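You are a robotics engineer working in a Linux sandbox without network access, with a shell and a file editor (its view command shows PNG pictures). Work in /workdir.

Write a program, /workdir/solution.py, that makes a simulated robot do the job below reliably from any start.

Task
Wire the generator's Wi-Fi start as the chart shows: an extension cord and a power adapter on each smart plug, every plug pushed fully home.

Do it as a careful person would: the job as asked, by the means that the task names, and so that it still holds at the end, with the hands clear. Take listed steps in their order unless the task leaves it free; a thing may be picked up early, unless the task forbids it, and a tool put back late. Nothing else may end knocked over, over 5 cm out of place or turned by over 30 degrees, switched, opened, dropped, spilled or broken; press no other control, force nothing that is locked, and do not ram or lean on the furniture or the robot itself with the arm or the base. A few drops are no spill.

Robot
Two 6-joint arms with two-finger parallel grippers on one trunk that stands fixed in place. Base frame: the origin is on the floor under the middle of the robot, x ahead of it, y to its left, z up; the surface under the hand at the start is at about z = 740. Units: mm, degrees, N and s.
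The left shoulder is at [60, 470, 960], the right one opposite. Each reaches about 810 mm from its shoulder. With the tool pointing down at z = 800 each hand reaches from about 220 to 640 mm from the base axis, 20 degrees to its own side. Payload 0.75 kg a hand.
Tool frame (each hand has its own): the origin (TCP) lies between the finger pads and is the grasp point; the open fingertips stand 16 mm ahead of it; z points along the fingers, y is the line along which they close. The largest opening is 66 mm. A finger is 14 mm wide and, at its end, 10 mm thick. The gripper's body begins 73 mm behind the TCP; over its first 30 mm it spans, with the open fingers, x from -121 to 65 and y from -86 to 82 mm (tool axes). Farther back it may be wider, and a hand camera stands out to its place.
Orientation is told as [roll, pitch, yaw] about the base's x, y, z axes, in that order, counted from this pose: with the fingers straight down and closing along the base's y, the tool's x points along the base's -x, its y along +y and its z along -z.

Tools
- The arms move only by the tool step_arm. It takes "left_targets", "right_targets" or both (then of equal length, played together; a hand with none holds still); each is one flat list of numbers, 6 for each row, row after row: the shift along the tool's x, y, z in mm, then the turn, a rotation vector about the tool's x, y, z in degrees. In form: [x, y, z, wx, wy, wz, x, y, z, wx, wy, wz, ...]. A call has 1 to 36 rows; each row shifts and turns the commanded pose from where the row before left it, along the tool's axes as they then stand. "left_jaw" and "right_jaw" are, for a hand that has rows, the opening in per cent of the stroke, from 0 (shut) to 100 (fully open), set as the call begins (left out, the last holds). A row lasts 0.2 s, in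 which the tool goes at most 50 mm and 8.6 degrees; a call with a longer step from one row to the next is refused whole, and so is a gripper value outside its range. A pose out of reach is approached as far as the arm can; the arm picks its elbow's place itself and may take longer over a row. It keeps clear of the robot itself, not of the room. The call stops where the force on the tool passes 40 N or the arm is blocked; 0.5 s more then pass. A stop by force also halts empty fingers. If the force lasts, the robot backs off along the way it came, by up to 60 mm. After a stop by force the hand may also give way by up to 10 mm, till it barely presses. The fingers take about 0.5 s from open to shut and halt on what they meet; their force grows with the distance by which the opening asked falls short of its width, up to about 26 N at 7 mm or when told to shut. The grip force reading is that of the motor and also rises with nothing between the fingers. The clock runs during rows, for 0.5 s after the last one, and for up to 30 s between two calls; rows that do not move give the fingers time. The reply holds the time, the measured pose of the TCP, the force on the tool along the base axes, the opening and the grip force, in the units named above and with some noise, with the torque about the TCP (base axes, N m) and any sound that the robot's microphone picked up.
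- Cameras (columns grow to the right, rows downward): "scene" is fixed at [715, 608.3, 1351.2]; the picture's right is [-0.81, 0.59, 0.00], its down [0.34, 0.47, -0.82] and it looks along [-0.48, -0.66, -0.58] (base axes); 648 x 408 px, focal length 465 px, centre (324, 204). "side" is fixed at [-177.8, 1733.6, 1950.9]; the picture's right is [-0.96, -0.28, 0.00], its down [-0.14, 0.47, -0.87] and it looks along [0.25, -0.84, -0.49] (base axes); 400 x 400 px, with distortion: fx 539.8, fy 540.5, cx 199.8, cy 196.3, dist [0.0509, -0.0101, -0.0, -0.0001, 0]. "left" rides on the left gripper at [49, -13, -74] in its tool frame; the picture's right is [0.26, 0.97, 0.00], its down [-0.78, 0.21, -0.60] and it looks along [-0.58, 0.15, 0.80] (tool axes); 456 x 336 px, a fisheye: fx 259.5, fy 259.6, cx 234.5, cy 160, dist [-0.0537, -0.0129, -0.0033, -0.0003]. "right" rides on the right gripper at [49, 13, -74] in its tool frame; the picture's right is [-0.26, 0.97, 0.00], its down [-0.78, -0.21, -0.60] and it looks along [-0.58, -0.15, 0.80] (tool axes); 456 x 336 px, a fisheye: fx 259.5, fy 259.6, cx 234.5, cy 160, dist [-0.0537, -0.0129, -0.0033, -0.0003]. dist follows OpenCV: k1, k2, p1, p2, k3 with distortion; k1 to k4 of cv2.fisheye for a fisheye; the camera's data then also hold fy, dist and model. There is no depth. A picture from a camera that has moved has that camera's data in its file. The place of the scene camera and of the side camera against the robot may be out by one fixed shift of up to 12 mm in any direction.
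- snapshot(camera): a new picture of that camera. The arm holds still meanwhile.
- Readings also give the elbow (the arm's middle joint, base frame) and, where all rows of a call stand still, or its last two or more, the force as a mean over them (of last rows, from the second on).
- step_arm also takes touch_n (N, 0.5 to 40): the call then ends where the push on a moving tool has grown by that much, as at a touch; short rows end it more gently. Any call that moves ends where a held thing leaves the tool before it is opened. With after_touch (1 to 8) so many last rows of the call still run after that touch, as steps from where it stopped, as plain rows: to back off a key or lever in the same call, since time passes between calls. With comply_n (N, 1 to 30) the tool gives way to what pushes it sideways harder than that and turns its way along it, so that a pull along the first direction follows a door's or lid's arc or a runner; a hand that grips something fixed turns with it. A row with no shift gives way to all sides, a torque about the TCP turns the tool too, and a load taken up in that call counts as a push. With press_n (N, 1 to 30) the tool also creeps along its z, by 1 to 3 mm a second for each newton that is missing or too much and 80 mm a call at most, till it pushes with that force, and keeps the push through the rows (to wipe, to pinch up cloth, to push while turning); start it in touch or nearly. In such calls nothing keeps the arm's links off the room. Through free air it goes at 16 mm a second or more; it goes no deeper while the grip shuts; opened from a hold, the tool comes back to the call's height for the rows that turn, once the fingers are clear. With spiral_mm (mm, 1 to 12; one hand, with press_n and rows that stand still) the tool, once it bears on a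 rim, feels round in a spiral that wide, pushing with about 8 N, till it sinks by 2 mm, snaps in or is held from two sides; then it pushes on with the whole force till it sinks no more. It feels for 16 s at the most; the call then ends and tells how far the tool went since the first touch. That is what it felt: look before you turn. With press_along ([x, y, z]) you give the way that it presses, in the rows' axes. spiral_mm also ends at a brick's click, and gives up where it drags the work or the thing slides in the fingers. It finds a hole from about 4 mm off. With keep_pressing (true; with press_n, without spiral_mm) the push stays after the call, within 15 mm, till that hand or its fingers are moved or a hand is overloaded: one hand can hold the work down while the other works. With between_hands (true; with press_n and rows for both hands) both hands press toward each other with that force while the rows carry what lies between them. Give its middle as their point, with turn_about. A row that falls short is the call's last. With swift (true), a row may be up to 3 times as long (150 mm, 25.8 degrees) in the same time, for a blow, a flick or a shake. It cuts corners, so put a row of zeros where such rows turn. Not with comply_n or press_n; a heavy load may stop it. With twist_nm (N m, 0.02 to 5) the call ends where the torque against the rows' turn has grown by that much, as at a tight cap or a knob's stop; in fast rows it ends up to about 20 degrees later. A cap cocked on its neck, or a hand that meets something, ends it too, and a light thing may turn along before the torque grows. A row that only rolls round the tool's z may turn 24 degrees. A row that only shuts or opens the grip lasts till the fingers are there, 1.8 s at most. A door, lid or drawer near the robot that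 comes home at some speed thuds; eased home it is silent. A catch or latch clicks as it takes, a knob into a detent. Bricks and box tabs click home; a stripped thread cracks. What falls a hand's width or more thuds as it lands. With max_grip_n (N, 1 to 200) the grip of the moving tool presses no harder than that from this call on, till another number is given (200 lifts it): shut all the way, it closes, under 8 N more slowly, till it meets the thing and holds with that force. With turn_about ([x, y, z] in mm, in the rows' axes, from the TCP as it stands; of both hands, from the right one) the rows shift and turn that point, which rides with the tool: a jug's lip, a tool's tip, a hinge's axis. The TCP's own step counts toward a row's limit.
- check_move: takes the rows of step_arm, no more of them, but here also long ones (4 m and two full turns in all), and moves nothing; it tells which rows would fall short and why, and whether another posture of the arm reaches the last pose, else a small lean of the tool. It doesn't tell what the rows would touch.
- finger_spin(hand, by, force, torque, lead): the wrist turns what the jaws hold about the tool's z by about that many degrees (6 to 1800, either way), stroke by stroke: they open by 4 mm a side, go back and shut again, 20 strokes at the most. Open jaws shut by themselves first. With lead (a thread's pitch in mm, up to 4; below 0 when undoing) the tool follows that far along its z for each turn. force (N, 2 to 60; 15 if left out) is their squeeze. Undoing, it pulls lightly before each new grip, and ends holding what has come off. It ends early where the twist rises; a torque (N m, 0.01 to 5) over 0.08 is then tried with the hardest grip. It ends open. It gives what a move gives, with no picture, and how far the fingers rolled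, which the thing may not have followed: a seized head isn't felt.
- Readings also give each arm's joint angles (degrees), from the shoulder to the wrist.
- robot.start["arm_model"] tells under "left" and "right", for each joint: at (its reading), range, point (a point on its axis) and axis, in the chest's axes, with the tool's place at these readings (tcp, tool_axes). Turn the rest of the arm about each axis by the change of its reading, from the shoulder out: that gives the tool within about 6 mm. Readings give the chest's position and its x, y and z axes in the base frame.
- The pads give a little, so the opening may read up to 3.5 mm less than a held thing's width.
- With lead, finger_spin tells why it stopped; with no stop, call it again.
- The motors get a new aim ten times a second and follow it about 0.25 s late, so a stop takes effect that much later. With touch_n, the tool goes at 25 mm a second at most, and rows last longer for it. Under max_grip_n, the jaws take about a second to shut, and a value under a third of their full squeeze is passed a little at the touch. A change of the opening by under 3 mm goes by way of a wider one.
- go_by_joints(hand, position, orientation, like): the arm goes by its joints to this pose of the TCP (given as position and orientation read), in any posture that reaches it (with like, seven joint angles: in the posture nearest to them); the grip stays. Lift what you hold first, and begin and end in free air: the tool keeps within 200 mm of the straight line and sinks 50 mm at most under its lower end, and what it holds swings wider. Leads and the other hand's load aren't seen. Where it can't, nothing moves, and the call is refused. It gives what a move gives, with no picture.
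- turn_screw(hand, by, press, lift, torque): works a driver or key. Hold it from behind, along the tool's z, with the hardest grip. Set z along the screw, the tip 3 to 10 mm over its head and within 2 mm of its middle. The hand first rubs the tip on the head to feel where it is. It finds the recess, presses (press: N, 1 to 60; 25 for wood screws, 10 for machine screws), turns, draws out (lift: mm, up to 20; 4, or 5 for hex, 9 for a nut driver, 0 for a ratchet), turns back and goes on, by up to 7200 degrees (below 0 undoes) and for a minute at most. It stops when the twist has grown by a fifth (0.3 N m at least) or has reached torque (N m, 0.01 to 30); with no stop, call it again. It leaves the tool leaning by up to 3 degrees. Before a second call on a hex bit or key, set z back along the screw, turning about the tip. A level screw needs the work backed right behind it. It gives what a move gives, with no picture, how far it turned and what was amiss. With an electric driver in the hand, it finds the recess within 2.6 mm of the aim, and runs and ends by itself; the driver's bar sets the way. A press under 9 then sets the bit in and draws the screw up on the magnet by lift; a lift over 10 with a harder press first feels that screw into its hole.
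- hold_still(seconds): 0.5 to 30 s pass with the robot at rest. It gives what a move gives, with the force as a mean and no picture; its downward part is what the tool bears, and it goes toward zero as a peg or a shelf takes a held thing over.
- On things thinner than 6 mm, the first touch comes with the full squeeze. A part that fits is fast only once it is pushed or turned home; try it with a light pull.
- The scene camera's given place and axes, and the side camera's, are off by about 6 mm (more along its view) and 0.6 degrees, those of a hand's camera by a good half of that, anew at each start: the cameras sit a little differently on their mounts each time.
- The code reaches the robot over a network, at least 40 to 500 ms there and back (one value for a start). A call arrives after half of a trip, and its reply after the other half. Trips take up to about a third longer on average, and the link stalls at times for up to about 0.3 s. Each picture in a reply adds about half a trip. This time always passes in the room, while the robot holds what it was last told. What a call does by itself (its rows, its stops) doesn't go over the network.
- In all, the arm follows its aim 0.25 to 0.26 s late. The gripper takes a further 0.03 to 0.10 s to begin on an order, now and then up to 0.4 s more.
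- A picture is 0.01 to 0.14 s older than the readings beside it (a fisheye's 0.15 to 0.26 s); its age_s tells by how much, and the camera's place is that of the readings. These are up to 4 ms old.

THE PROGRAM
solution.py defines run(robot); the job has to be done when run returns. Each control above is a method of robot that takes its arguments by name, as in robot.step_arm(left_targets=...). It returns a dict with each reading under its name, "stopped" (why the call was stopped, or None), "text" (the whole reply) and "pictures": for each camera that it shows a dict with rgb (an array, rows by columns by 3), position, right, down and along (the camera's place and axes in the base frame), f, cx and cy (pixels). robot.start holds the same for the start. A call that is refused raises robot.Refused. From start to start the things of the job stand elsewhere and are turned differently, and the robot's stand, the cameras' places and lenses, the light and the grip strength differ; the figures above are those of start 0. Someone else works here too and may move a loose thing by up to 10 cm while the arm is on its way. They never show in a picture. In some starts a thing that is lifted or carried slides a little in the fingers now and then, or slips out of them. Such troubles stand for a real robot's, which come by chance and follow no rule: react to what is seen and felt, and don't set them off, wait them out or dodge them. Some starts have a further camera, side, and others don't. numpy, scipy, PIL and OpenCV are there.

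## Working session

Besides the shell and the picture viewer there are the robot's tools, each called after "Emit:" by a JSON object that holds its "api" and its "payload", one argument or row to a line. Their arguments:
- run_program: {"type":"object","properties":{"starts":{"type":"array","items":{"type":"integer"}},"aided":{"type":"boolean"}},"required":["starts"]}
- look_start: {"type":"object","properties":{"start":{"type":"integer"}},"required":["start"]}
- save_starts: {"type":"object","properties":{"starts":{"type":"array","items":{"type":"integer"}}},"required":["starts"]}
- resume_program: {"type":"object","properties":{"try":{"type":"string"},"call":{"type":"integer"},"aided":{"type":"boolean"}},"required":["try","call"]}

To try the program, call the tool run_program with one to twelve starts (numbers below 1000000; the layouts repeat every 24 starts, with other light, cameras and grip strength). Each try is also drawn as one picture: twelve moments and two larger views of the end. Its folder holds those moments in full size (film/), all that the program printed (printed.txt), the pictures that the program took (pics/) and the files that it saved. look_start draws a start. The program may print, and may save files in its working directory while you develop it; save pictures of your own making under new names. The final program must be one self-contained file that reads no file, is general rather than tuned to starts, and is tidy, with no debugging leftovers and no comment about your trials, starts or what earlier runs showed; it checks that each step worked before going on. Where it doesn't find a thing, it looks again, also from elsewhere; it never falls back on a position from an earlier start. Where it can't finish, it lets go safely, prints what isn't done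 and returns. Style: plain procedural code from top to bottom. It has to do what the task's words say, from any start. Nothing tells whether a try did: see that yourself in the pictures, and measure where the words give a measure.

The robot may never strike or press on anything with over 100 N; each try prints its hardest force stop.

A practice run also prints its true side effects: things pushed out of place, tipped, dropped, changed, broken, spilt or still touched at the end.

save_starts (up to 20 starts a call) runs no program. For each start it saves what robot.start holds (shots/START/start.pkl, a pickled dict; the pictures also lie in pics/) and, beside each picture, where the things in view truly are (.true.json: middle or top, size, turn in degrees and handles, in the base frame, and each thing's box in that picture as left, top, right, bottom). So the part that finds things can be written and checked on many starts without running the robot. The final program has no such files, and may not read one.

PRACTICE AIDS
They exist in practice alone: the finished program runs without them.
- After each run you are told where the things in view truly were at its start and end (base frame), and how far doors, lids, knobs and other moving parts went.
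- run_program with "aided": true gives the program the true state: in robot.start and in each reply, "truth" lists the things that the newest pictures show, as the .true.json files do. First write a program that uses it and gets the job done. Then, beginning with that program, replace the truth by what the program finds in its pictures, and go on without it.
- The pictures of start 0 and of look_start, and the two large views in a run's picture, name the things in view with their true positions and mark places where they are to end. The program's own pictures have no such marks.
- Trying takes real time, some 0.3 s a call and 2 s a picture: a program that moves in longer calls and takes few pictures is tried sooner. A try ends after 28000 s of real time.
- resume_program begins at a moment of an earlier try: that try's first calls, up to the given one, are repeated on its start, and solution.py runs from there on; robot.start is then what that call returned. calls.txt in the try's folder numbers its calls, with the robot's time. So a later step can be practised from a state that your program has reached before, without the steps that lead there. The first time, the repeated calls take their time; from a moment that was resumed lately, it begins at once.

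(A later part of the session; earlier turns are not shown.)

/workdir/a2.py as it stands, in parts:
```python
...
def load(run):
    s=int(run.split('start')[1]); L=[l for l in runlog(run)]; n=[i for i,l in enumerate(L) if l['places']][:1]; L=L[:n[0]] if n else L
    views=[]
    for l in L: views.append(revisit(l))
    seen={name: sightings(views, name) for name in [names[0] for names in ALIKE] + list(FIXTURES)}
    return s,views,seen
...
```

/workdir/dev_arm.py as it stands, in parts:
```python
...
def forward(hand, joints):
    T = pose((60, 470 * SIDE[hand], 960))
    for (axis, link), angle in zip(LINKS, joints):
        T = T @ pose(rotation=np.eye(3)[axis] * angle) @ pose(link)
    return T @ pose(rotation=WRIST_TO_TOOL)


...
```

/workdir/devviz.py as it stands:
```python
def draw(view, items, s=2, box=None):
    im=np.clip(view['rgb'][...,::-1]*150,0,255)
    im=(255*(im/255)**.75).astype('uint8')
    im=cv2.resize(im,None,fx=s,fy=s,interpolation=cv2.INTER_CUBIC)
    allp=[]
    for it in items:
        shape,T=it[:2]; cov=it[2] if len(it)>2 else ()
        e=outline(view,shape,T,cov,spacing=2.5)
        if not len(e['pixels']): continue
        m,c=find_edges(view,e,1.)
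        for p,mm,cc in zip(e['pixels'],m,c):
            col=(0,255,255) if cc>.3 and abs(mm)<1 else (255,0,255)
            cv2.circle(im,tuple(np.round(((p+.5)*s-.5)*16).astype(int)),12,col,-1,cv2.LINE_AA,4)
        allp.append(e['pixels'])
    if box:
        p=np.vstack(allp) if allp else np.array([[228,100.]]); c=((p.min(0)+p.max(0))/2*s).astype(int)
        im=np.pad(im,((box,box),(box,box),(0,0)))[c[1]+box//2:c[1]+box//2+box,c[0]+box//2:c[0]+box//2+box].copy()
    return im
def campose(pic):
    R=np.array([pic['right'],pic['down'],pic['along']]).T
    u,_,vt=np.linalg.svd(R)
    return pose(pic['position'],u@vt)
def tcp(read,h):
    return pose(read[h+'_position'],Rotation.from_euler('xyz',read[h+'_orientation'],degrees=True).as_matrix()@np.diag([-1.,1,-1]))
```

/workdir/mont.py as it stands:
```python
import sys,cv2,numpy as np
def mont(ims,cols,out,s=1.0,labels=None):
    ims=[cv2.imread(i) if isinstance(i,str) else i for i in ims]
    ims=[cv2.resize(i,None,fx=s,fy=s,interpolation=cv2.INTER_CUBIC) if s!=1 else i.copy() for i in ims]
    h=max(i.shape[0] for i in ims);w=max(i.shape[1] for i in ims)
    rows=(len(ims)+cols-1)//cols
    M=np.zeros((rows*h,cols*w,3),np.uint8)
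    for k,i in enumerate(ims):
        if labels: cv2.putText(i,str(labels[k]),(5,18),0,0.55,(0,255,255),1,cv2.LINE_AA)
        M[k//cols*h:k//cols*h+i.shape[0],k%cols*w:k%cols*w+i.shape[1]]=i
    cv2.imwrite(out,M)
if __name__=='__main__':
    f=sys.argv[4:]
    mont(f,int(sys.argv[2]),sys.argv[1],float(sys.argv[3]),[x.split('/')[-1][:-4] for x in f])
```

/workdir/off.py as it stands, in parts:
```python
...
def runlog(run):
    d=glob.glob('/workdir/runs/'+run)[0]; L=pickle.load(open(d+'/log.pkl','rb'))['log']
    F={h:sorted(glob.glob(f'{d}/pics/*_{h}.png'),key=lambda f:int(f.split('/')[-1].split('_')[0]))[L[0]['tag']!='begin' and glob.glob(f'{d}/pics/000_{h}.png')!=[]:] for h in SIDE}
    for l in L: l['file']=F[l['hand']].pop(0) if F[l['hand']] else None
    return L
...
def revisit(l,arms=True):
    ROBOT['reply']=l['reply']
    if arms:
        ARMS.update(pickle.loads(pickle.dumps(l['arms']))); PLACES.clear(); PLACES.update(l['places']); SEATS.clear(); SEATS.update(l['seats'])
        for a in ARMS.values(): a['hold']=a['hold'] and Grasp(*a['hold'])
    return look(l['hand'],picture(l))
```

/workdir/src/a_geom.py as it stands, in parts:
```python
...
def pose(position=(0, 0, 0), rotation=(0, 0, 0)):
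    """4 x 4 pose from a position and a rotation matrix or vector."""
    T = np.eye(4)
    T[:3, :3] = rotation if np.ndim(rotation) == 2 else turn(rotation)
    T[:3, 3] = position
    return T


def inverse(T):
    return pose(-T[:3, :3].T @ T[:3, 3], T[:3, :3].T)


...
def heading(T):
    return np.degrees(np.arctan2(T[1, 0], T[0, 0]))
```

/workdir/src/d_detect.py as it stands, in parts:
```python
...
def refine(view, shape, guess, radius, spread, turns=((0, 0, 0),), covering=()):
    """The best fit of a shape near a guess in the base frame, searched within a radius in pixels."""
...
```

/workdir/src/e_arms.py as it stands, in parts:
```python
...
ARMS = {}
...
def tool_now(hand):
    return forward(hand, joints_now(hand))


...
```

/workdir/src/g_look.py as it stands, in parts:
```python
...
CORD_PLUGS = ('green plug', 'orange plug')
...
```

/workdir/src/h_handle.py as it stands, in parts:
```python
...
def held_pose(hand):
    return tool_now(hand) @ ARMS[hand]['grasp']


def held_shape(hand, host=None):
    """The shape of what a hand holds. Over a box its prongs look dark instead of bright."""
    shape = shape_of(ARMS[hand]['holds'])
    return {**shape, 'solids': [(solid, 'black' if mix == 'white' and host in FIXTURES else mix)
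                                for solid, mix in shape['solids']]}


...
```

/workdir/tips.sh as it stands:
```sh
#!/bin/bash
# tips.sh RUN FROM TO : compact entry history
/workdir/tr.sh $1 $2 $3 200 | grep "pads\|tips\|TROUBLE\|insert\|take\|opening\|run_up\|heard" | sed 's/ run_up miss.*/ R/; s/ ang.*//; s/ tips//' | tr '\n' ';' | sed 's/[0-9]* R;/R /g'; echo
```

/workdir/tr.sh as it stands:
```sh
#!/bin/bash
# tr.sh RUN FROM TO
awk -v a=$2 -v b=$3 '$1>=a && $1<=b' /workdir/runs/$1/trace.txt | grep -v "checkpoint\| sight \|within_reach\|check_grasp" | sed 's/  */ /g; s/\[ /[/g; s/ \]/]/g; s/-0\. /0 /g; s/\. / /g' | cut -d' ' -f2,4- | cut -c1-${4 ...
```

View /workdir/v/a.png

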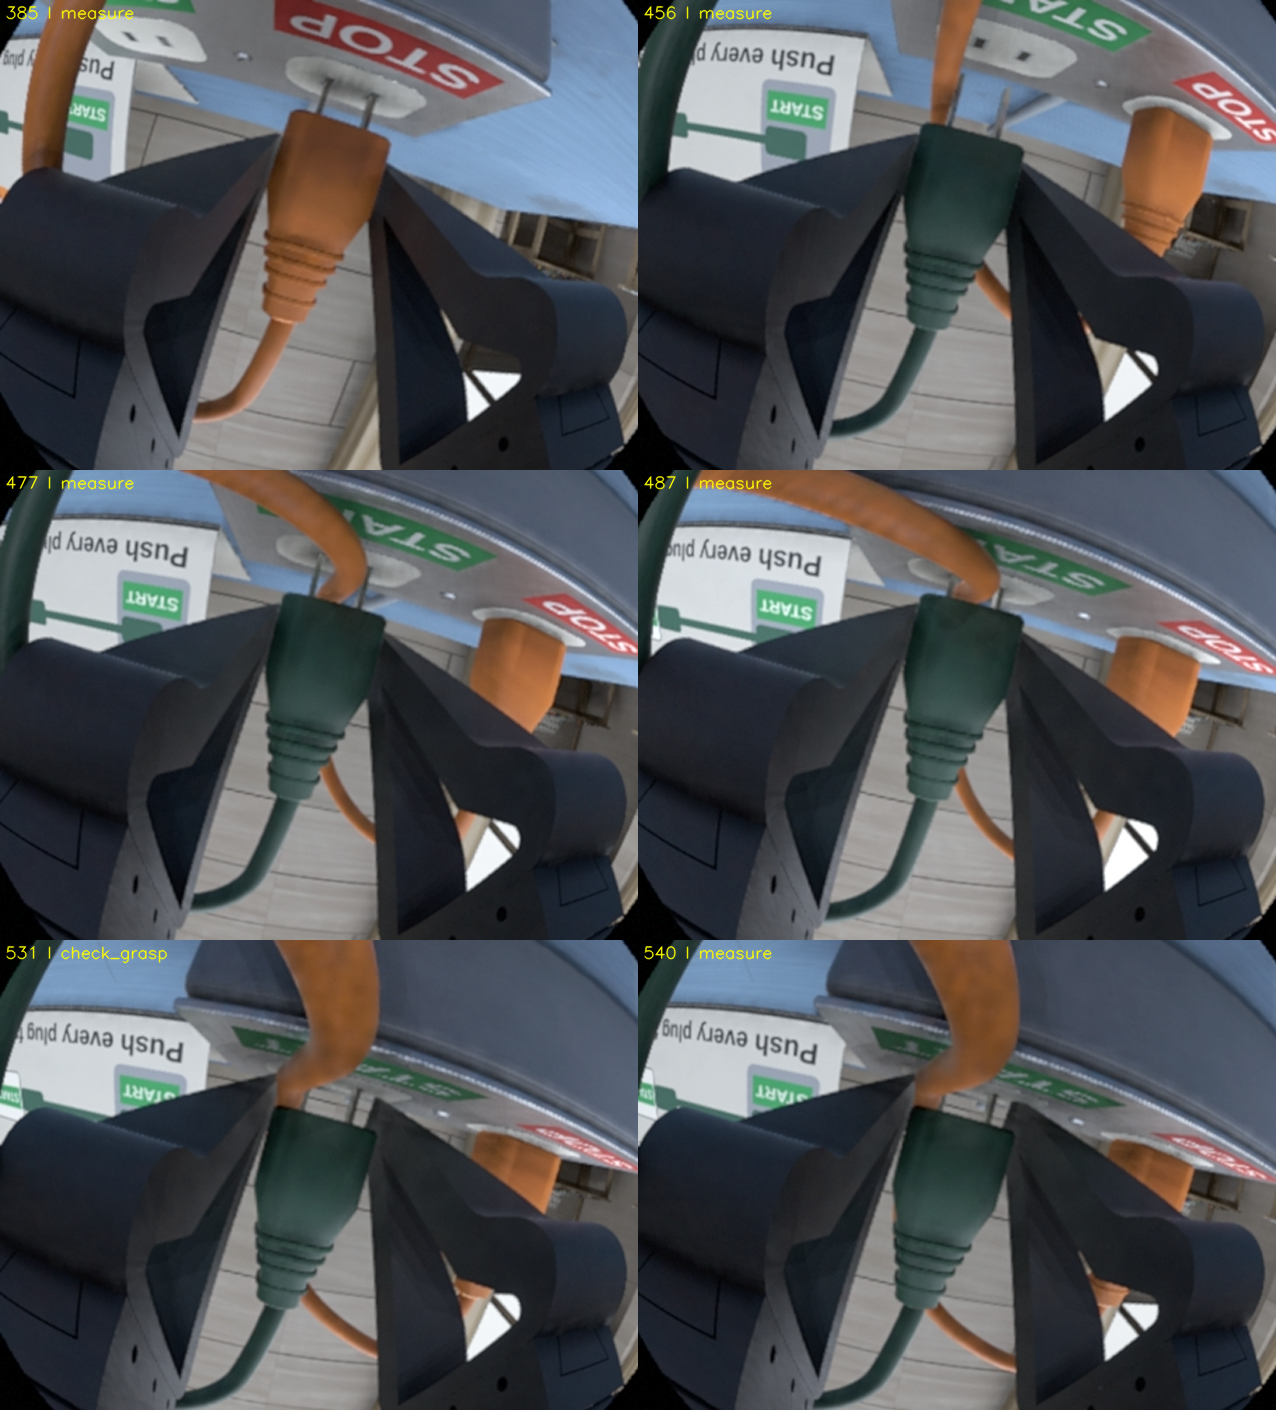

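```bash
cd /workdir && cat > s40.py <<'E'
exec(open('off.py').read())
np.set_printoptions(precision=0)
for d in sorted(sum((glob.glob('runs/%s_start*'%r) for r in sys.argv[1].split(',')),[])):
    L=pickle.load(open(d+'/log.pkl','rb'))['log']
    for n in ('orange plug','green plug'):
        C=[l for l in L if l['tag']=='check_grasp' and l['arms']['left']['holds']==n][:2]
        if len(C)<2: continue
        q=[l['joints']+l['arms']['left']['bias'] for l in C]; g=C[1]['arms']['left']['grasp']
        path=[forward('left',q[0]+(q[1]-q[0])*t)@g for t in np.linspace(0,1,5)]
        P=C[0]['places']; s='red smart plug' if 'or' in n else 'green smart plug'
        print(d[5:],n[:2],q[0][3:],q[1][3:],'smart',P[s][:2,3],'|',*['%s h%d'%(T[:3,3],heading(T)) for T in path])
E
python3 s40.py 036 | sed 's/\. / /g; s/\.\]/]/g; s/  */ /g'; python3 show.py 036_start57 '[398,405,415,430,433,436]' 1.3 '(0,0,456,336)'
```

```text
036_start48 or [ -41 33 -111] [ 107 29 -134] smart [314 1] | [454 -8 780] h-82 [469 87 748] h-94 [499 169 753] h-104 [531 218 783] h-113 [547 229 817] h-142
036_start48 gr [-28 61 -37] [ 94 35 -124] smart [301 109] | [268 208 782] h-159 [333 262 751] h-167 [421 276 755] h-177 [502 242 783] h169 [548 168 818] h-110
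036_start49 or [-42 45 -99] [ 113 24 -133] smart [350 -6] | [433 -15 775] h-96 [487 111 739] h-101 [544 213 753] h-103 [585 270 789] h-105 [594 288 814] h-146
036_start49 gr [-71 29 -63] [ 99 28 -123] smart [311 157] | [391 175 782] h-81 [391 216 747] h-103 [442 261 737] h-121 [524 271 764] h-136 [597 230 815] h-178
036_start50 or [-22 82 -46] [ 116 31 -141] smart [486 85] | [381 115 780] h-166 [458 220 747] h-164 [541 282 770] h-173 [596 279 806] h163 [597 235 815] h-119
036_start50 gr [ -8 18 -165] [ 100 36 -125] smart [315 -5] | [394 29 773] h-59 [433 71 760] h-81 [484 115 761] h-98 [543 154 780] h-111 [599 176 817] h132
036_start51 or [ -40 48 -102] [ 113 23 -133] smart [412 10] | [490 8 778] h-91 [527 131 741] h-95 [570 228 757] h-97 [596 274 793] h-99 [591 280 815] h-133
036_start51 gr [-67 31 -70] [ 98 28 -122] smart [324 129] | [397 145 784] h-83 [400 194 747] h-104 [451 243 739] h-120 [528 257 767] h-134 [595 222 817] h-152
036_start52 or [ -39 39 -111] [ 99 26 -122] smart [433 -8] | [497 7 778] h-81 [520 99 748] h-91 [554 176 755] h-99 [584 221 784] h-107 [598 232 815] h-144
036_start52 gr [ -64 12 -101] [ 86 32 -110] smart [305 15] | [372 44 783] h-67 [391 65 764] h-92 [440 107 752] h-111 [516 149 766] h-124 [601 170 817] h-38
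036_start53 or [ -38 28 -120] [ 98 26 -119] smart [430 8] | [509 49 780] h-66 [520 118 757] h-83 [545 180 760] h-96 [577 220 784] h-107 [602 233 817] h-176
036_start53 gr [-99 21 -54] [ 74 30 -98] smart [301 72] | [375 94 785] h-73 [378 100 763] h-99 [421 133 745] h-119 [506 166 758] h-134 [603 169 816] h-69
036_start54 or [ -41 31 -114] [ 100 26 -123] smart [436 7] | [500 34 776] h-73 [512 113 750] h-87 [540 182 754] h-99 [572 224 781] h-110 [594 234 815] h-172
036_start54 gr [-62 26 -85] [ 87 32 -112] smart [299 45] | [373 56 780] h-84 [394 100 751] h-104 [449 147 743] h-119 [524 176 767] h-130 [597 171 819] h-62
036_start56 or [ -41 36 -110] [ 114 25 -134] smart [450 59] | [549 90 777] h-70 [549 182 746] h-82 [568 256 756] h-92 [589 289 788] h-100 [592 282 815] h-132
036_start56 gr [-75 22 -73] [ 99 28 -123] smart [350 127] | [415 152 779] h-71 [411 184 751] h-95 [451 228 741] h-114 [522 248 765] h-130 [593 224 817] h-151
036_start57 or [ 7 19 168] [ 106 33 -137] smart [420 -16] | [483 40 778] h-44 [502 103 771] h6 [516 156 776] h52 [531 183 791] h84 [549 181 815] h-136
036_start57 gr [ 20 14 154] [ 93 41 -123] smart [ 301 -111] | [362 -62 778] h-53 [413 -4 769] h-1 [460 52 773] h46 [504 95 789] h83 [550 119 820] h-49
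```

View /workdir/v/a.png

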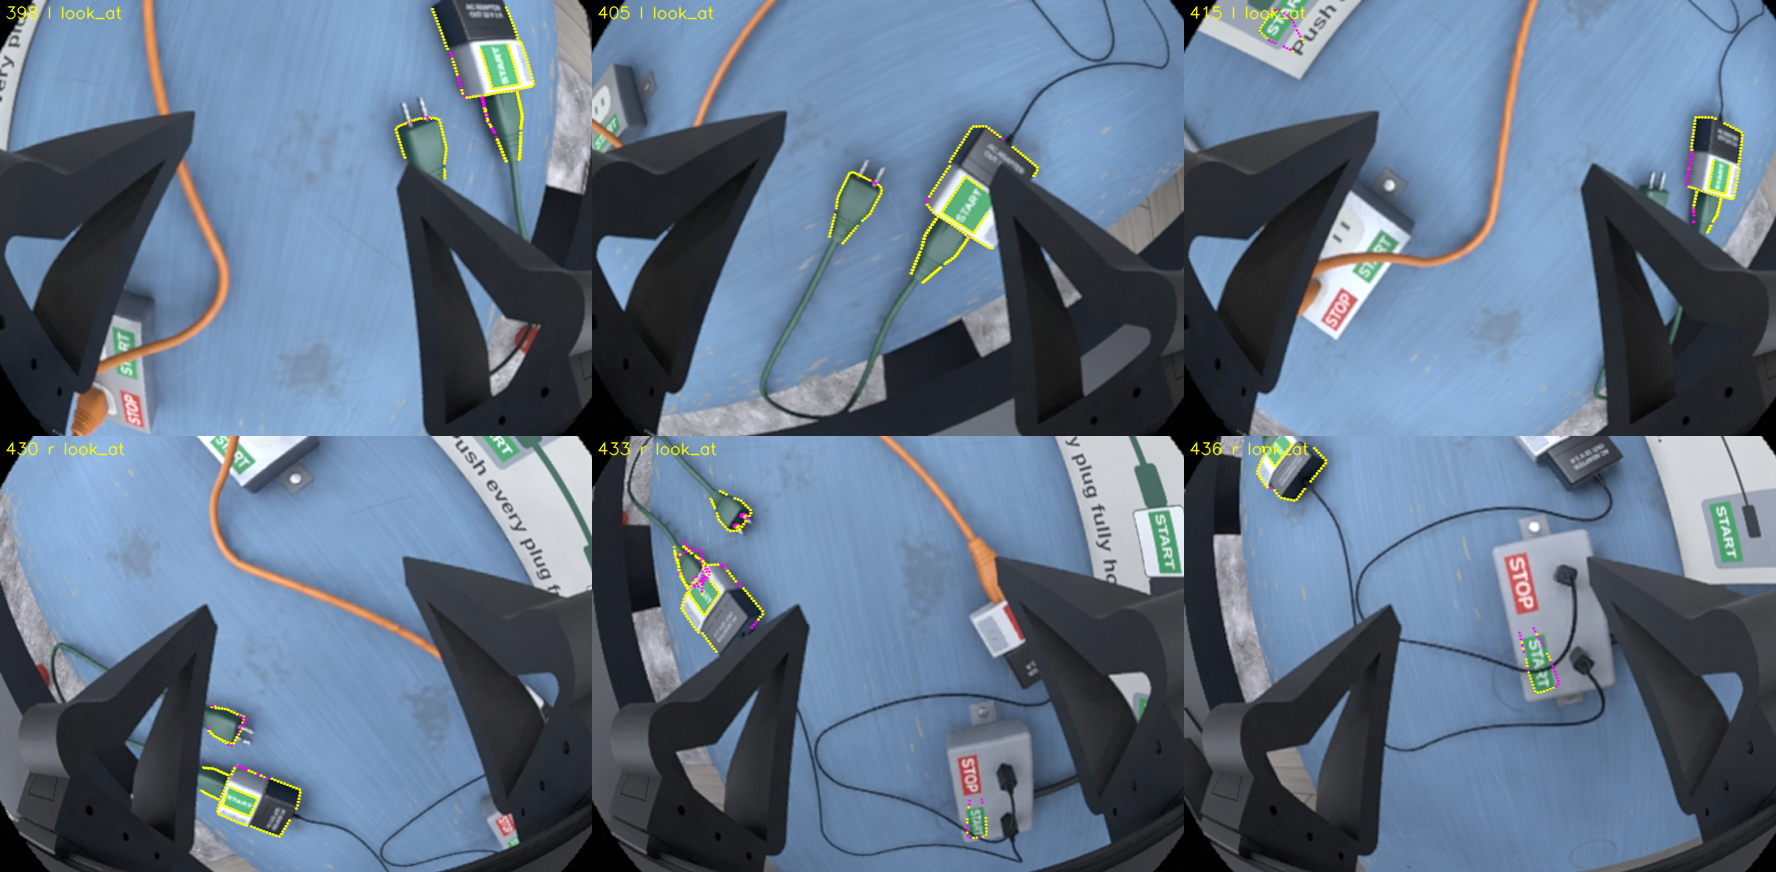

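```bash
cd /workdir && grep -n "insert left outlet\|TROUBLE" runs/036_start5[01]/trace.txt | sed 's/  */ /g'; ./tips.sh 036_start50 425 570; echo; ./tips.sh 036_start51 380 520; cat s20.py; python3 s20.py 036
```

```text
runs/036_start50/trace.txt:536: 396 957 insert left outlet [ 0. 31. 0.]/180
runs/036_start50/trace.txt:666: 510 1197 TROUBLE the orange plug does not enter the outlet
runs/036_start50/trace.txt:695: 530 1251 insert left outlet [ 0. 31. 0.]/180
runs/036_start50/trace.txt:770: 582 1367 insert left outlet [ 0. -31. 0.]/180
runs/036_start51/trace.txt:465: 340 670 insert left outlet [ 0. 31. 0.]/180
runs/036_start51/trace.txt:534: 389 774 insert left outlet [ 0. -31. 0.]/180
runs/036_start51/trace.txt:632: 473 931 TROUBLE the green plug does not enter the outlet
runs/036_start51/trace.txt:665: 497 984 insert left outlet [ 0. -31. 0.]/180
R 426 [-1.4 -1.3 2.3];428 [0.8 -0.6 1.3];430 [1.1 -0.3 0.7];R 433 [-2 -0.6 -1.2];R 435 [-0.8 -0.9 -0.6];437 [1.1 -0.1 -1.6];439 [1.2 0.2 -1.9];R 442 [-1.3 0.1 1.];444 [1.2 0.8 -0.5];446 [1.4 0.7 -0.9];R 449 [-1.6 -0.1 -0.];R 451 [-2.4 -0.2 -0.];R 453 [-2 -0.9 0.5];455 [1.1 0.3 -1.2];457 [1.3 0.6 -1.6];R 460 [-2 0 1.9];R 462 [-2 -1.6 1.9];R 464 [-1.4 -0.3 2.];R 466 [-1.5 -0.5 2.9];468 [0.7 0.2 2.1];470 [0.9 0.5 1.5];R 473 [-1.9 -0.5 -2.3];R 475 [-1 -1 -1.5];477 [1 0 -2.1];479 [1.1 0.3 -2.4];R 482 [-1.7 0.1 0.8];484 [0.7 0.8 -0.];486 [1 0.8 -0.6];R 489 [-1.7 -1.3 -0.9];491 [1 -0.1 -1.7];493 [1.2 0.2 -2.1];R 496 [-2.3 0 2.8];R 498 [-1.3 -1 3.1];500 [0.7 0.4 2.2];502 [0.8 0.7 2.];R 505 [-2.6 0.1 -2.3];507 [1.1 0.4 -3.7];509 [1.4 0.3 -4.1];510 TROUBLE the orange plug does not enter the outlet;519 take left orange plug G((-14, 0) f0 s0 t35) True;R R 528 opening 25.6;529 pads [-15.1 0 2.6] lean 35;530 insert left outlet [0 31 0.]/180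;531 pads [-15 0.1 3.] lean 35;533 [-8.1 -0.1 0.7];R 535 [-5.5 0.4 -3.1];R 537 [-3.1 1.6 -0.5];R 539 [-1.2 0.4 0.4];541 [0.6 0.5 -0.6];R 544 [-1.9 0.7 0.3];R 546 [-0.6 -1.6 0.8];R 548 [-0.9 0 1.2];550 [0.7 0.4 -0.6];552 [3.2 0.3 -0.7];560 TEXT ['heard: snap'];569 take left green plug G((-14, 0) f0 s0 t29) True;

R R 387 opening 25.4;388 pads [-14.7 0 1.5] lean 35;389 insert left outlet [0 -31 0.]/180;390 pads [-14.7 0.1 3.3] lean 33;392 [-4.8 0.3 1.2];R 394 [-3 1 1.];R 396 [-1.7 0 0.1];398 [-0.5 0.5 -2.];R 401 [-1.1 -0.2 1.3];403 [-0.6 0.4 -0.8];R 406 [-1 0.7 2.4];R 408 [-1 0.6 0.5];410 [-0.4 0.3 -1.1];R 413 [-1.9 -0.3 3.2];415 [-0.7 0.1 1.2];R 418 [-0.8 -0.2 2.2];R 420 [-0.8 0 2.];R 422 [-0.9 0.5 1.];R 424 [-1.9 -0.8 0.5];426 [-0.3 -0.2 -2.1];R 429 [-1.3 0.1 2.5];431 [-0.6 0.7 0.7];R 434 [-1.7 0.5 1.3];R 436 [-1.9 -1.1 1.1];438 [-0.6 -0.8 -0.4];R 441 [-1.7 0.5 3.6];443 [-0.7 0.7 1.5];R 446 [-1 0.3 -0.6];448 [-0.3 0.5 -2.5];R 451 [-0.8 0.6 1.4];453 [-0.5 0.3 -0.3];R 456 [-1.6 0.3 0.8];R 458 [-1.4 -1.4 0.7];460 [-0.5 -0.6 -1.3];R 463 [-1.9 -1.3 4.];R 465 [-1.5 -0.4 4.1];467 [-0.7 0.3 2.7];R 470 [-2.1 0.7 -1.6];472 [-0.2 0.4 -3.4];473 TROUBLE the green plug does not enter the outlet;486 take left green plug G((-14, 0) f0 s4 t35) True;R R 495 opening 26.1;496 pads [-16.3 -0.1 -0.7] lean 36;497 insert left outlet [0 -31 0.]/180;498 pads [-16.1 -0.1 -0.4] lean 36;500 [-2.4 2 3.1];R 502 [-4.1 -1.2 -2.3];R 504 [-1.1 -0.5 0.3];506 [2.5 0.3 0.];515 TEXT ['heard: snap'];
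import re,glob,sys,numpy as np
# pushes at entry: start -> end, by kind of host
np.set_printoptions(precision=1,suppress=True,linewidth=200)
want=sys.argv[2]
for f in sorted(glob.glob('runs/'+sys.argv[1]+'*/trace.txt')):
    cur=None; pads=[]
    for l in open(f):
        w=l.split()
        if w[2]=='pads': pads.append(np.array(re.findall(r'\[(.*?)\]',l)[0].split(),float))
        if w[2]=='enter' and want in l: cur=[]; last=None; ru=False; c0=int(w[0]); head=f[6:8]+'/'+f[14:16].strip('/')+':'+w[0]+(' dpad%s'%(pads[-1]-pads[-2]) if w[4] in('outlet','relay') else '')
        elif cur is not None and w[2] in('push_home','push','TROUBLE'): print(head,'n%d'%(int(w[0])-c0),' '.join(cur[:5]+['..']*(len(cur)>6)+cur[5:][-1:]),'FAIL' if w[2]=='TROUBLE' else ''); cur=None
        if w[2]=='run_up': ru=True
        if w[2]=='tips' and cur is not None:
            v=np.array(re.findall(r'\[(.*?)\]',l)[0].split(),float)
            if not ru and last is not None: cur.append('(%.1f,%.1f>%.1f|%.1f,%.1f)'%(*last[1:],*v))
            last=v; ru=FalseTraceback (most recent call last):
  File "/workdir/s20.py", line 4, in <module>
    want=sys.argv[2]
         ~~~~~~~~^^^
IndexError: list index out of range
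```

```bash
cd /workdir && python3 s20.py 036 outlet; python3 show.py 036_start51 '[388,390,410,431,504,506]' 4 '(170,20,320,160)' && cp v/a.png v/b.png &&  python3 show.py 036_start50 '[430,446,457,486,548,550]' 4 '(170,20,320,160)'
```

```text
36/48:502 dpad[ 0.2 -0.   0.2] n10 (0.8,0.7>0.6|0.5,-0.7) (0.5,-0.7>4.5|0.3,-0.4) 
36/48:590 dpad[0.1 0.1 0.1] n6 (-0.2,1.3>1.9|-0.3,-0.3) 
36/49:372 dpad[0.1 0.  0.4] n10 (0.5,1.2>2.0|0.2,-0.5) 
36/49:435 dpad[0.1 0.  0.1] n6 (-0.1,0.2>3.1|0.1,-0.4) 
36/50:399 dpad[0.4 0.  1.5] n111 (-0.1,0.4>1.0|0.6,-0.4) (0.6,-0.4>1.3|0.7,-0.9) (-1.3,1.2>0.8|-0.2,0.5) (-0.2,0.5>1.1|0.2,-0.1) (-1.0,0.8>1.3|0.3,-0.8) .. (0.4,-3.7>1.4|0.3,-4.1) FAIL
36/50:533 dpad[0.1 0.1 0.4] n19 (0.4,0.4>0.6|0.5,-0.6) (0.0,1.2>0.7|0.4,-0.6) (0.4,-0.6>3.2|0.3,-0.7) 
36/50:585 dpad[-1.1 -0.1  0. ] n29 (0.4,0.5>0.3|1.0,-0.7) (-0.9,0.3>0.3|1.0,-0.7) (-0.8,0.1>0.2|1.0,-1.8) (-1.7,1.6>1.0|0.2,1.0) (0.2,1.0>3.9|0.3,1.4) 
36/51:343 dpad[ 0.3 -0.1  0.1] n8 (0.8,0.9>1.4|0.1,-0.9) (0.1,-0.9>3.4|0.2,-0.9) 
36/51:392 dpad[0.  0.1 1.8] n81 (0.0,0.1>-0.5|0.5,-2.0) (-0.2,1.3>-0.6|0.4,-0.8) (0.6,0.5>-0.4|0.3,-1.1) (-0.3,3.2>-0.7|0.1,1.2) (-0.8,0.5>-0.3|-0.2,-2.1) .. (0.7,-1.6>-0.2|0.4,-3.4) FAIL
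36/51:500 dpad[0.2 0.  0.3] n6 (-0.5,0.3>2.5|0.3,0.0) 
36/52:354 dpad[0.1 0.1 0.2] n17 (-0.5,1.3>0.5|-0.0,-0.5) (-0.0,0.9>0.9|0.1,-0.5) (0.1,-0.5>3.2|0.3,-0.5) 
36/52:415 dpad[0. 0. 0.] n31 (0.2,0.3>0.4|0.6,-0.8) (-0.8,1.3>0.9|-0.0,-0.2) (-0.0,-0.2>1.9|0.0,-0.1) (-1.2,0.7>0.1|-0.4,-0.7) (0.0,1.5>3.4|0.4,1.6) 
36/53:355 dpad[ 0.1 -0.2 -0.1] n6 (-0.5,1.1>2.1|0.1,-0.2) 
36/53:398 dpad[-0.1  0.1  0.1] n8 (0.0,0.5>3.5|0.3,-0.2) 
36/54:355 dpad[ 0.1 -0.1  0.1] n20 (-0.2,1.5>0.2|0.7,-0.0) (-0.9,2.2>-0.2|0.1,0.5) (-0.8,1.6>1.6|0.2,-0.4) (0.2,-0.4>2.9|0.3,-0.4) 
36/54:404 dpad[0.1 0.  0.1] n8 (-0.2,0.5>1.9|0.1,-0.4) (0.1,-0.4>3.3|0.2,-0.4) 
36/56:358 dpad[ 0.2 -0.2  0. ] n15 (-0.2,0.9>0.4|0.6,-0.0) (-0.1,1.5>2.9|0.3,-0.1) 
36/56:419 dpad[ 0.1 -0.1  0.6] n56 (-0.6,0.7>-0.3|0.6,-0.7) (-0.9,1.1>-0.3|0.3,-0.7) (-0.2,1.2>-0.4|1.0,-0.9) (-0.4,2.4>-0.3|1.0,0.8) (0.0,-0.6>0.3|0.3,-1.5) .. (-0.3,-0.9>2.3|0.1,-1.4) 
36/57:379 dpad[0.  0.1 0.3] n6 (0.1,0.8>3.1|0.2,-0.2) 
36/57:456 dpad[ 0. -0.  0.] n21 (0.8,1.0>-0.3|1.6,0.1) (-1.0,1.0>2.3|-0.1,0.1) 
```

View /workdir/v/b.png

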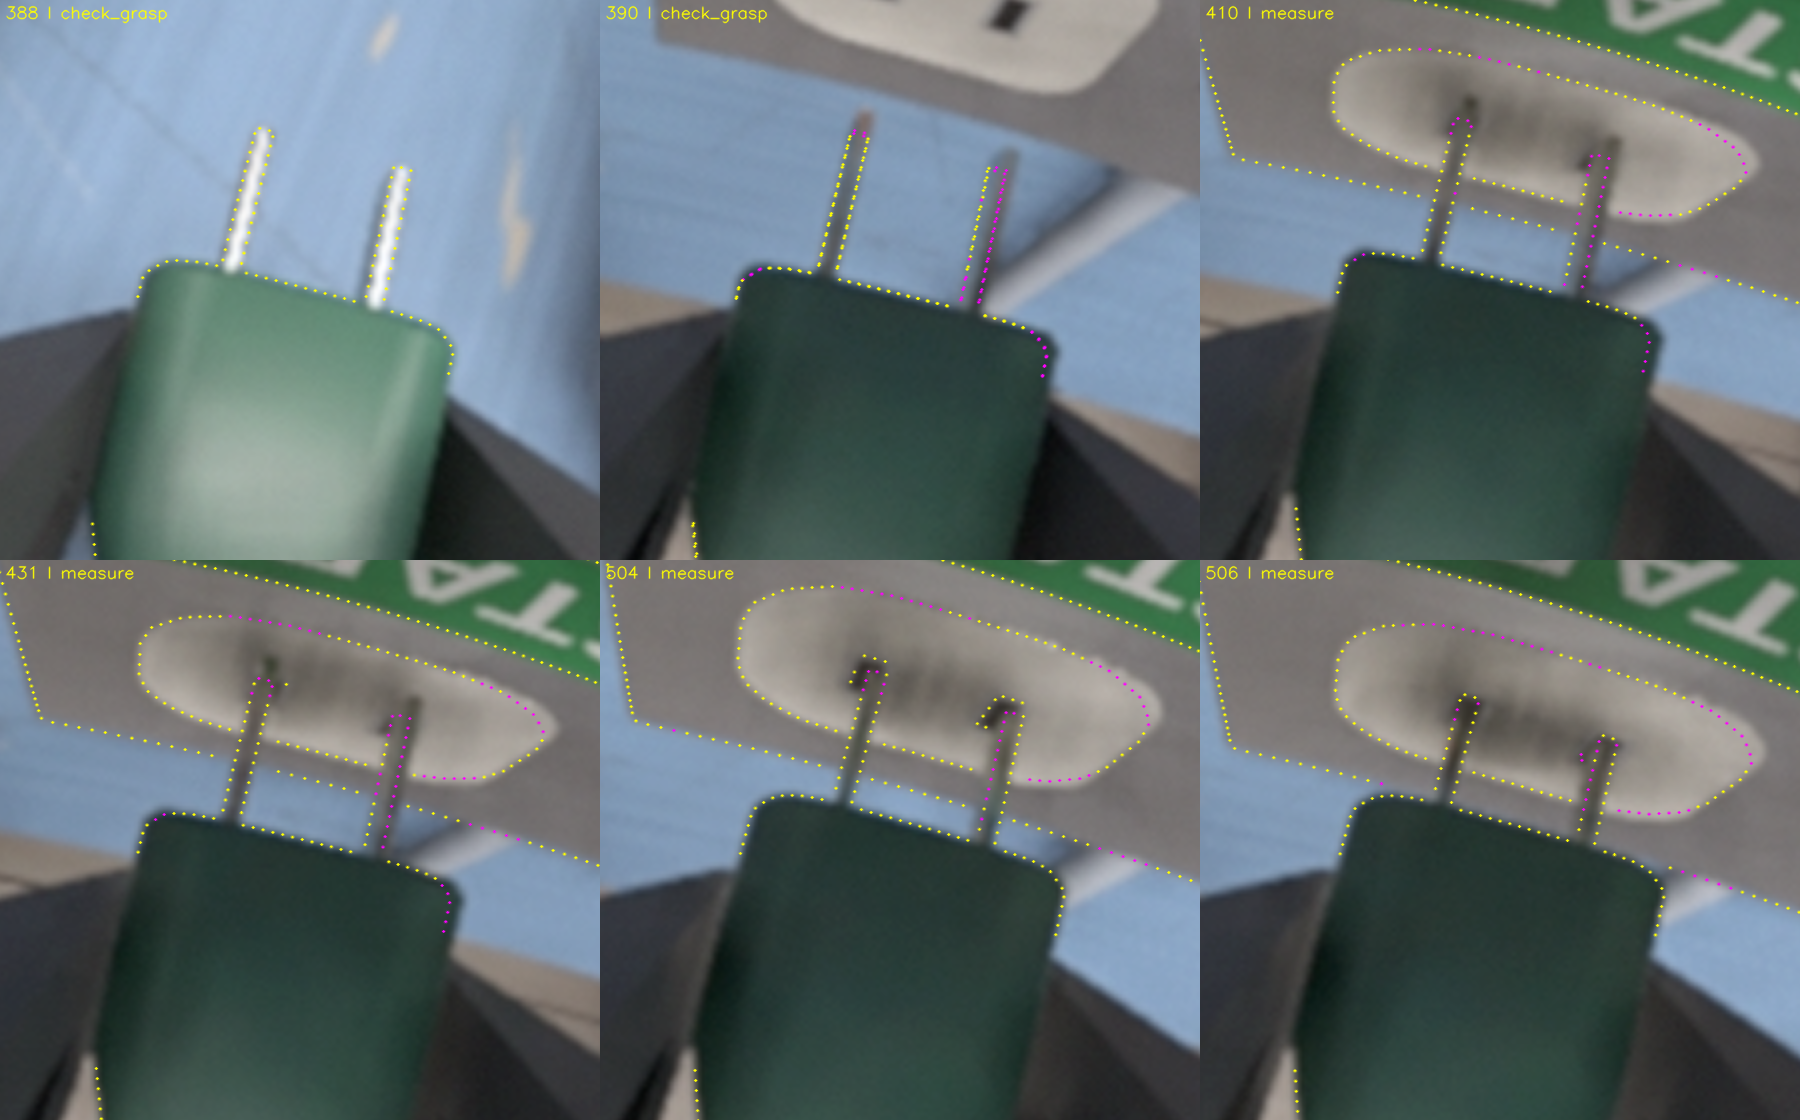

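View /workdir/v/a.png

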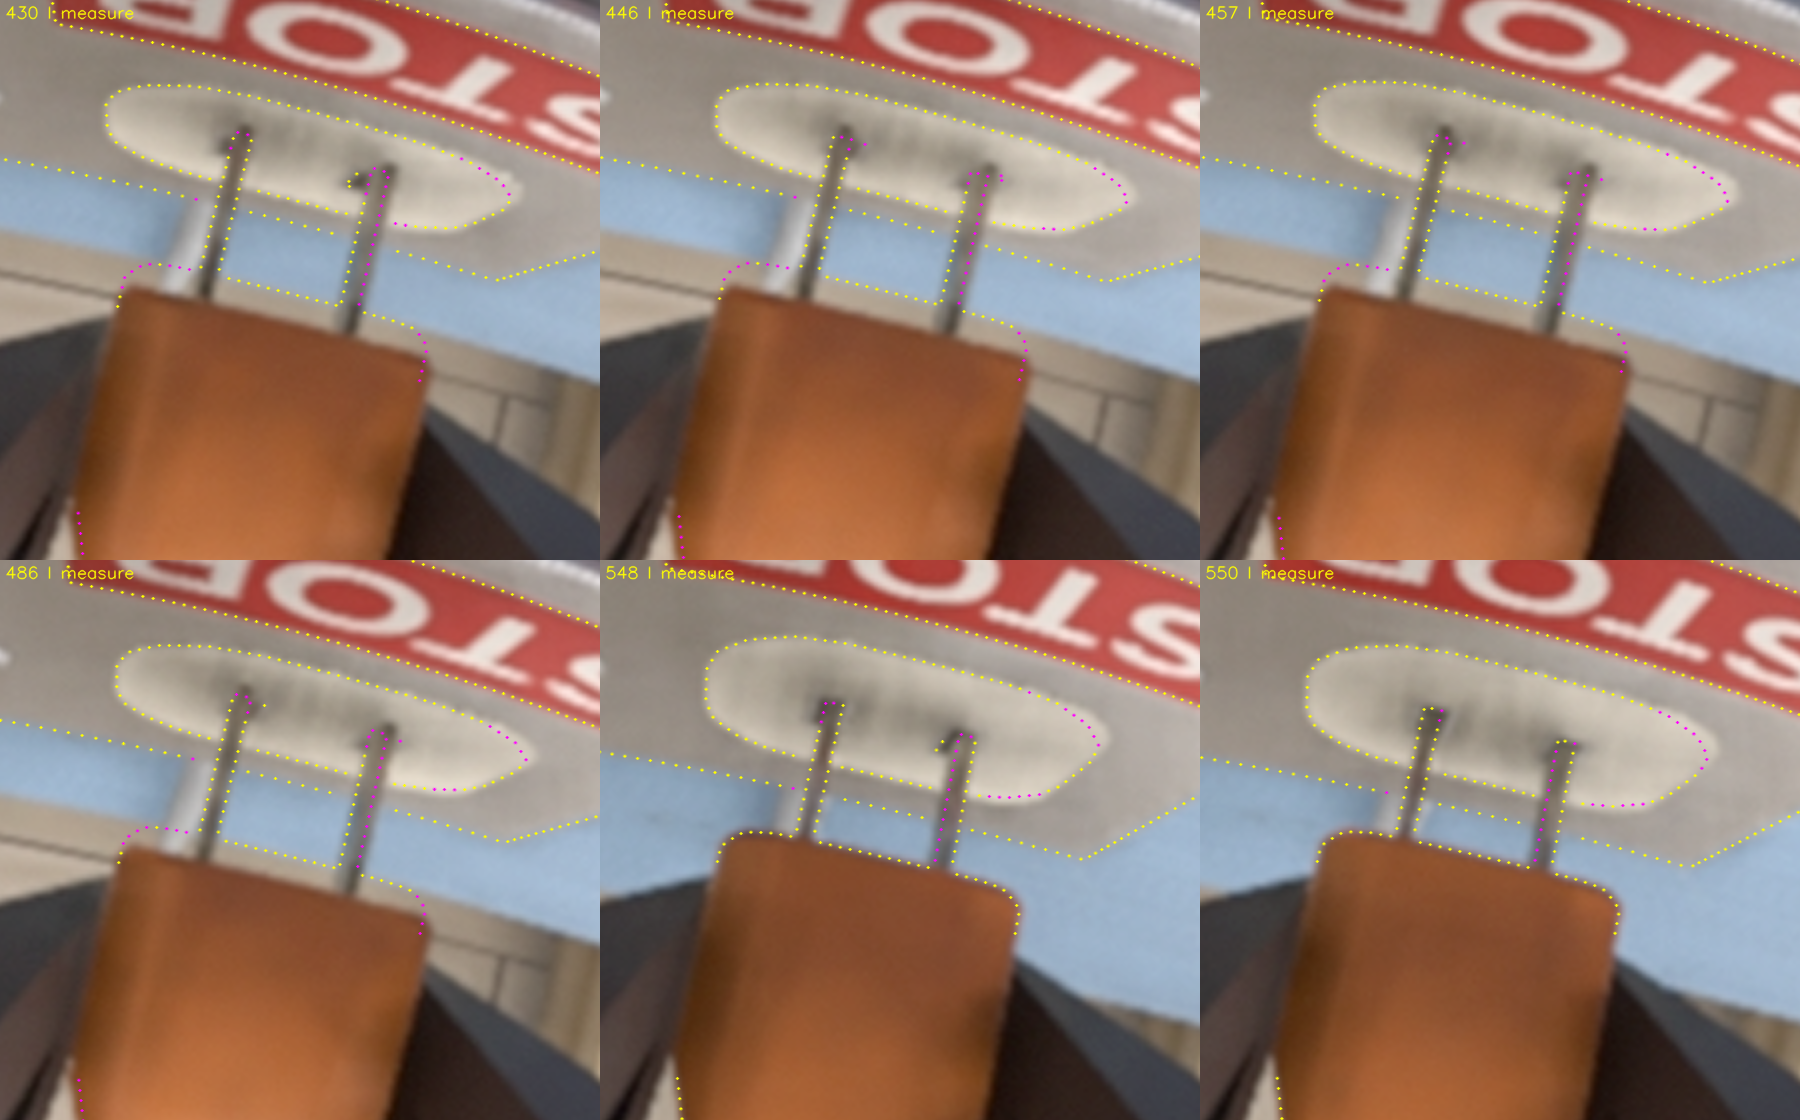

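```bash
cd /workdir && cat > s41.py <<'E'
exec(open('off.py').read())
np.set_printoptions(precision=1)
lean=lambda g:np.degrees(np.arcsin(g[2,0]))
for r in sys.argv[1].split(','):
  L=runlog('036_start'+r); prev=None
  for l in L:
    if l['tag']!='check_grasp': continue
    h=l['hand']; n=l['arms'][h]['holds']
    if n in CORD_PLUGS and l['joints'][3]>60:
        view=revisit(l); arm=ARMS[h]; shape=held_shape(h,'outlet'); g0=arm['grasp']; out=[]
        pad=pose((0,0,8))
        for a in (-12,-8,-4,0,4,8,12):
            g=pad@pose(rotation=(0,a,0))@inverse(pad)@g0
            f=refine(view,shape,tool_now(h)@g,10,(3,1,1.5,1,1.5,1)); G=arm['mount']@f['T']
            out.append('%.2f/%+.0f/%+.1f'%(f['match'],lean(G)-lean(g0),(inverse(g0)@G@(15,0,0,1))[2]))
        st=refine(view,shape,held_pose(h),0,(2,2,1,1,1,1)); fr=refine(view,shape,held_pose(h),16,(4,4,4,2,2,2))
        print(r,l['call'],n[:2],'steady %.2f free %.2f |'%(st['match'],fr['match']),*out)
E
python3 s41.py 48,49,50,51,52,53,54,56,57
```

```text
48 500 or steady 0.69 free 0.69 | 0.55/+11/-7.5 0.61/+7/-5.1 0.67/+3/-2.0 0.69/+0/-0.2 0.65/-3/+1.4 0.54/-6/+3.9 0.44/-11/+7.3
48 588 gr steady 0.68 free 0.67 | 0.57/+11/-7.2 0.55/+8/-5.0 0.64/+3/-2.3 0.68/-1/+0.4 0.66/-2/+1.6 0.55/-7/+4.5 0.43/-12/+6.3
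49 370 or steady 0.57 free 0.57 | 0.46/+11/-7.1 0.54/+7/-5.1 0.58/+3/-2.6 0.57/+0/-0.6 0.52/-3/+1.3 0.44/-7/+3.8 0.37/-11/+6.9
49 433 gr steady 0.67 free 0.67 | 0.60/+11/-6.6 0.64/+7/-4.7 0.68/+3/-2.3 0.68/-0/+0.0 0.64/-3/+1.7 0.54/-7/+4.7 0.47/-11/+7.4
50 397 or steady 0.50 free 0.55 | 0.40/+12/-5.2 0.42/+8/-3.8 0.42/+4/-2.6 0.52/-1/-1.8 0.58/-6/+1.8 0.57/-7/+3.3 0.52/-11/+4.3
50 531 or steady 0.60 free 0.60 | 0.49/+11/-7.4 0.54/+7/-5.4 0.59/+3/-2.4 0.60/-0/-0.4 0.56/-3/+1.3 0.47/-7/+3.8 0.38/-11/+7.2
50 583 gr steady 0.61 free 0.66 | 0.62/+11/-7.6 0.68/+7/-4.5 0.68/+4/-2.5 0.64/+1/-0.8 0.52/-3/+2.2 0.42/-7/+5.1 0.39/-12/+6.2
51 341 or steady 0.67 free 0.67 | 0.54/+11/-7.3 0.59/+7/-5.3 0.65/+2/-2.0 0.67/-0/-0.0 0.64/-2/+1.4 0.53/-7/+4.1 0.45/-11/+7.3
51 390 gr steady 0.61 free 0.69 | 0.45/+12/-6.8 0.49/+7/-5.0 0.56/+3/-3.2 0.64/-1/-1.0 0.78/-7/+2.8 0.84/-9/+4.7 0.84/-10/+5.5
51 498 gr steady 0.73 free 0.73 | 0.60/+11/-7.1 0.66/+7/-5.1 0.73/+2/-2.0 0.73/+0/-0.5 0.67/-2/+1.1 0.54/-7/+4.3 0.48/-11/+7.1
52 352 or steady 0.65 free 0.65 | 0.53/+11/-7.3 0.58/+7/-5.2 0.63/+3/-2.2 0.65/-0/-0.1 0.62/-2/+1.2 0.53/-7/+3.3 0.42/-11/+7.0
52 413 gr steady 0.76 free 0.76 | 0.66/+11/-7.1 0.70/+7/-5.3 0.74/+3/-2.4 0.75/-1/+0.4 0.73/-2/+1.8 0.62/-7/+4.6 0.53/-11/+7.5
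53 353 or steady 0.74 free 0.75 | 0.60/+11/-7.2 0.62/+7/-5.1 0.70/+3/-1.8 0.76/-1/+0.4 0.75/-2/+1.6 0.64/-6/+3.6 0.48/-11/+6.5
53 396 gr steady 0.79 free 0.79 | 0.67/+11/-7.2 0.71/+7/-5.2 0.77/+3/-2.2 0.79/-0/+0.0 0.75/-2/+1.6 0.63/-7/+4.5 0.52/-11/+7.3
54 353 or steady 0.66 free 0.66 | 0.54/+11/-7.2 0.60/+7/-5.3 0.65/+3/-2.3 0.66/-0/-0.0 0.62/-2/+1.6 0.52/-7/+4.6 0.47/-11/+7.4
54 402 gr steady 0.69 free 0.69 | 0.54/+11/-7.2 0.61/+7/-4.8 0.67/+3/-2.2 0.69/-0/+0.1 0.66/-3/+1.9 0.57/-7/+4.5 0.48/-11/+7.4
56 356 or steady 0.66 free 0.66 | 0.58/+11/-7.4 0.63/+8/-5.4 0.66/+3/-2.2 0.66/+0/-0.1 0.62/-3/+1.9 0.52/-7/+4.6 0.47/-11/+7.6
56 417 gr steady 0.72 free 0.74 | 0.61/+11/-7.3 0.66/+7/-5.4 0.70/+4/-3.2 0.73/-1/-0.3 0.72/-4/+2.1 0.68/-6/+3.8 0.57/-11/+6.9
57 377 or steady 0.60 free 0.60 | 0.48/+11/-7.6 0.52/+8/-5.4 0.58/+3/-2.2 0.59/+0/-0.3 0.55/-3/+1.6 0.48/-7/+4.0 0.39/-11/+7.3
57 454 gr steady 0.62 free 0.62 | 0.48/+11/-6.8 0.54/+7/-5.0 0.61/+3/-2.0 0.62/-0/+0.0 0.59/-2/+1.5 0.48/-6/+4.5 0.40/-11/+6.1
57 531 gr steady 0.26 free 0.63 | 0.39/+12/-3.2 0.59/+7/-2.9 0.63/+3/-1.0 0.60/+1/+0.7 0.53/-4/+2.9 0.52/-7/+4.2 0.50/-11/+5.7
```

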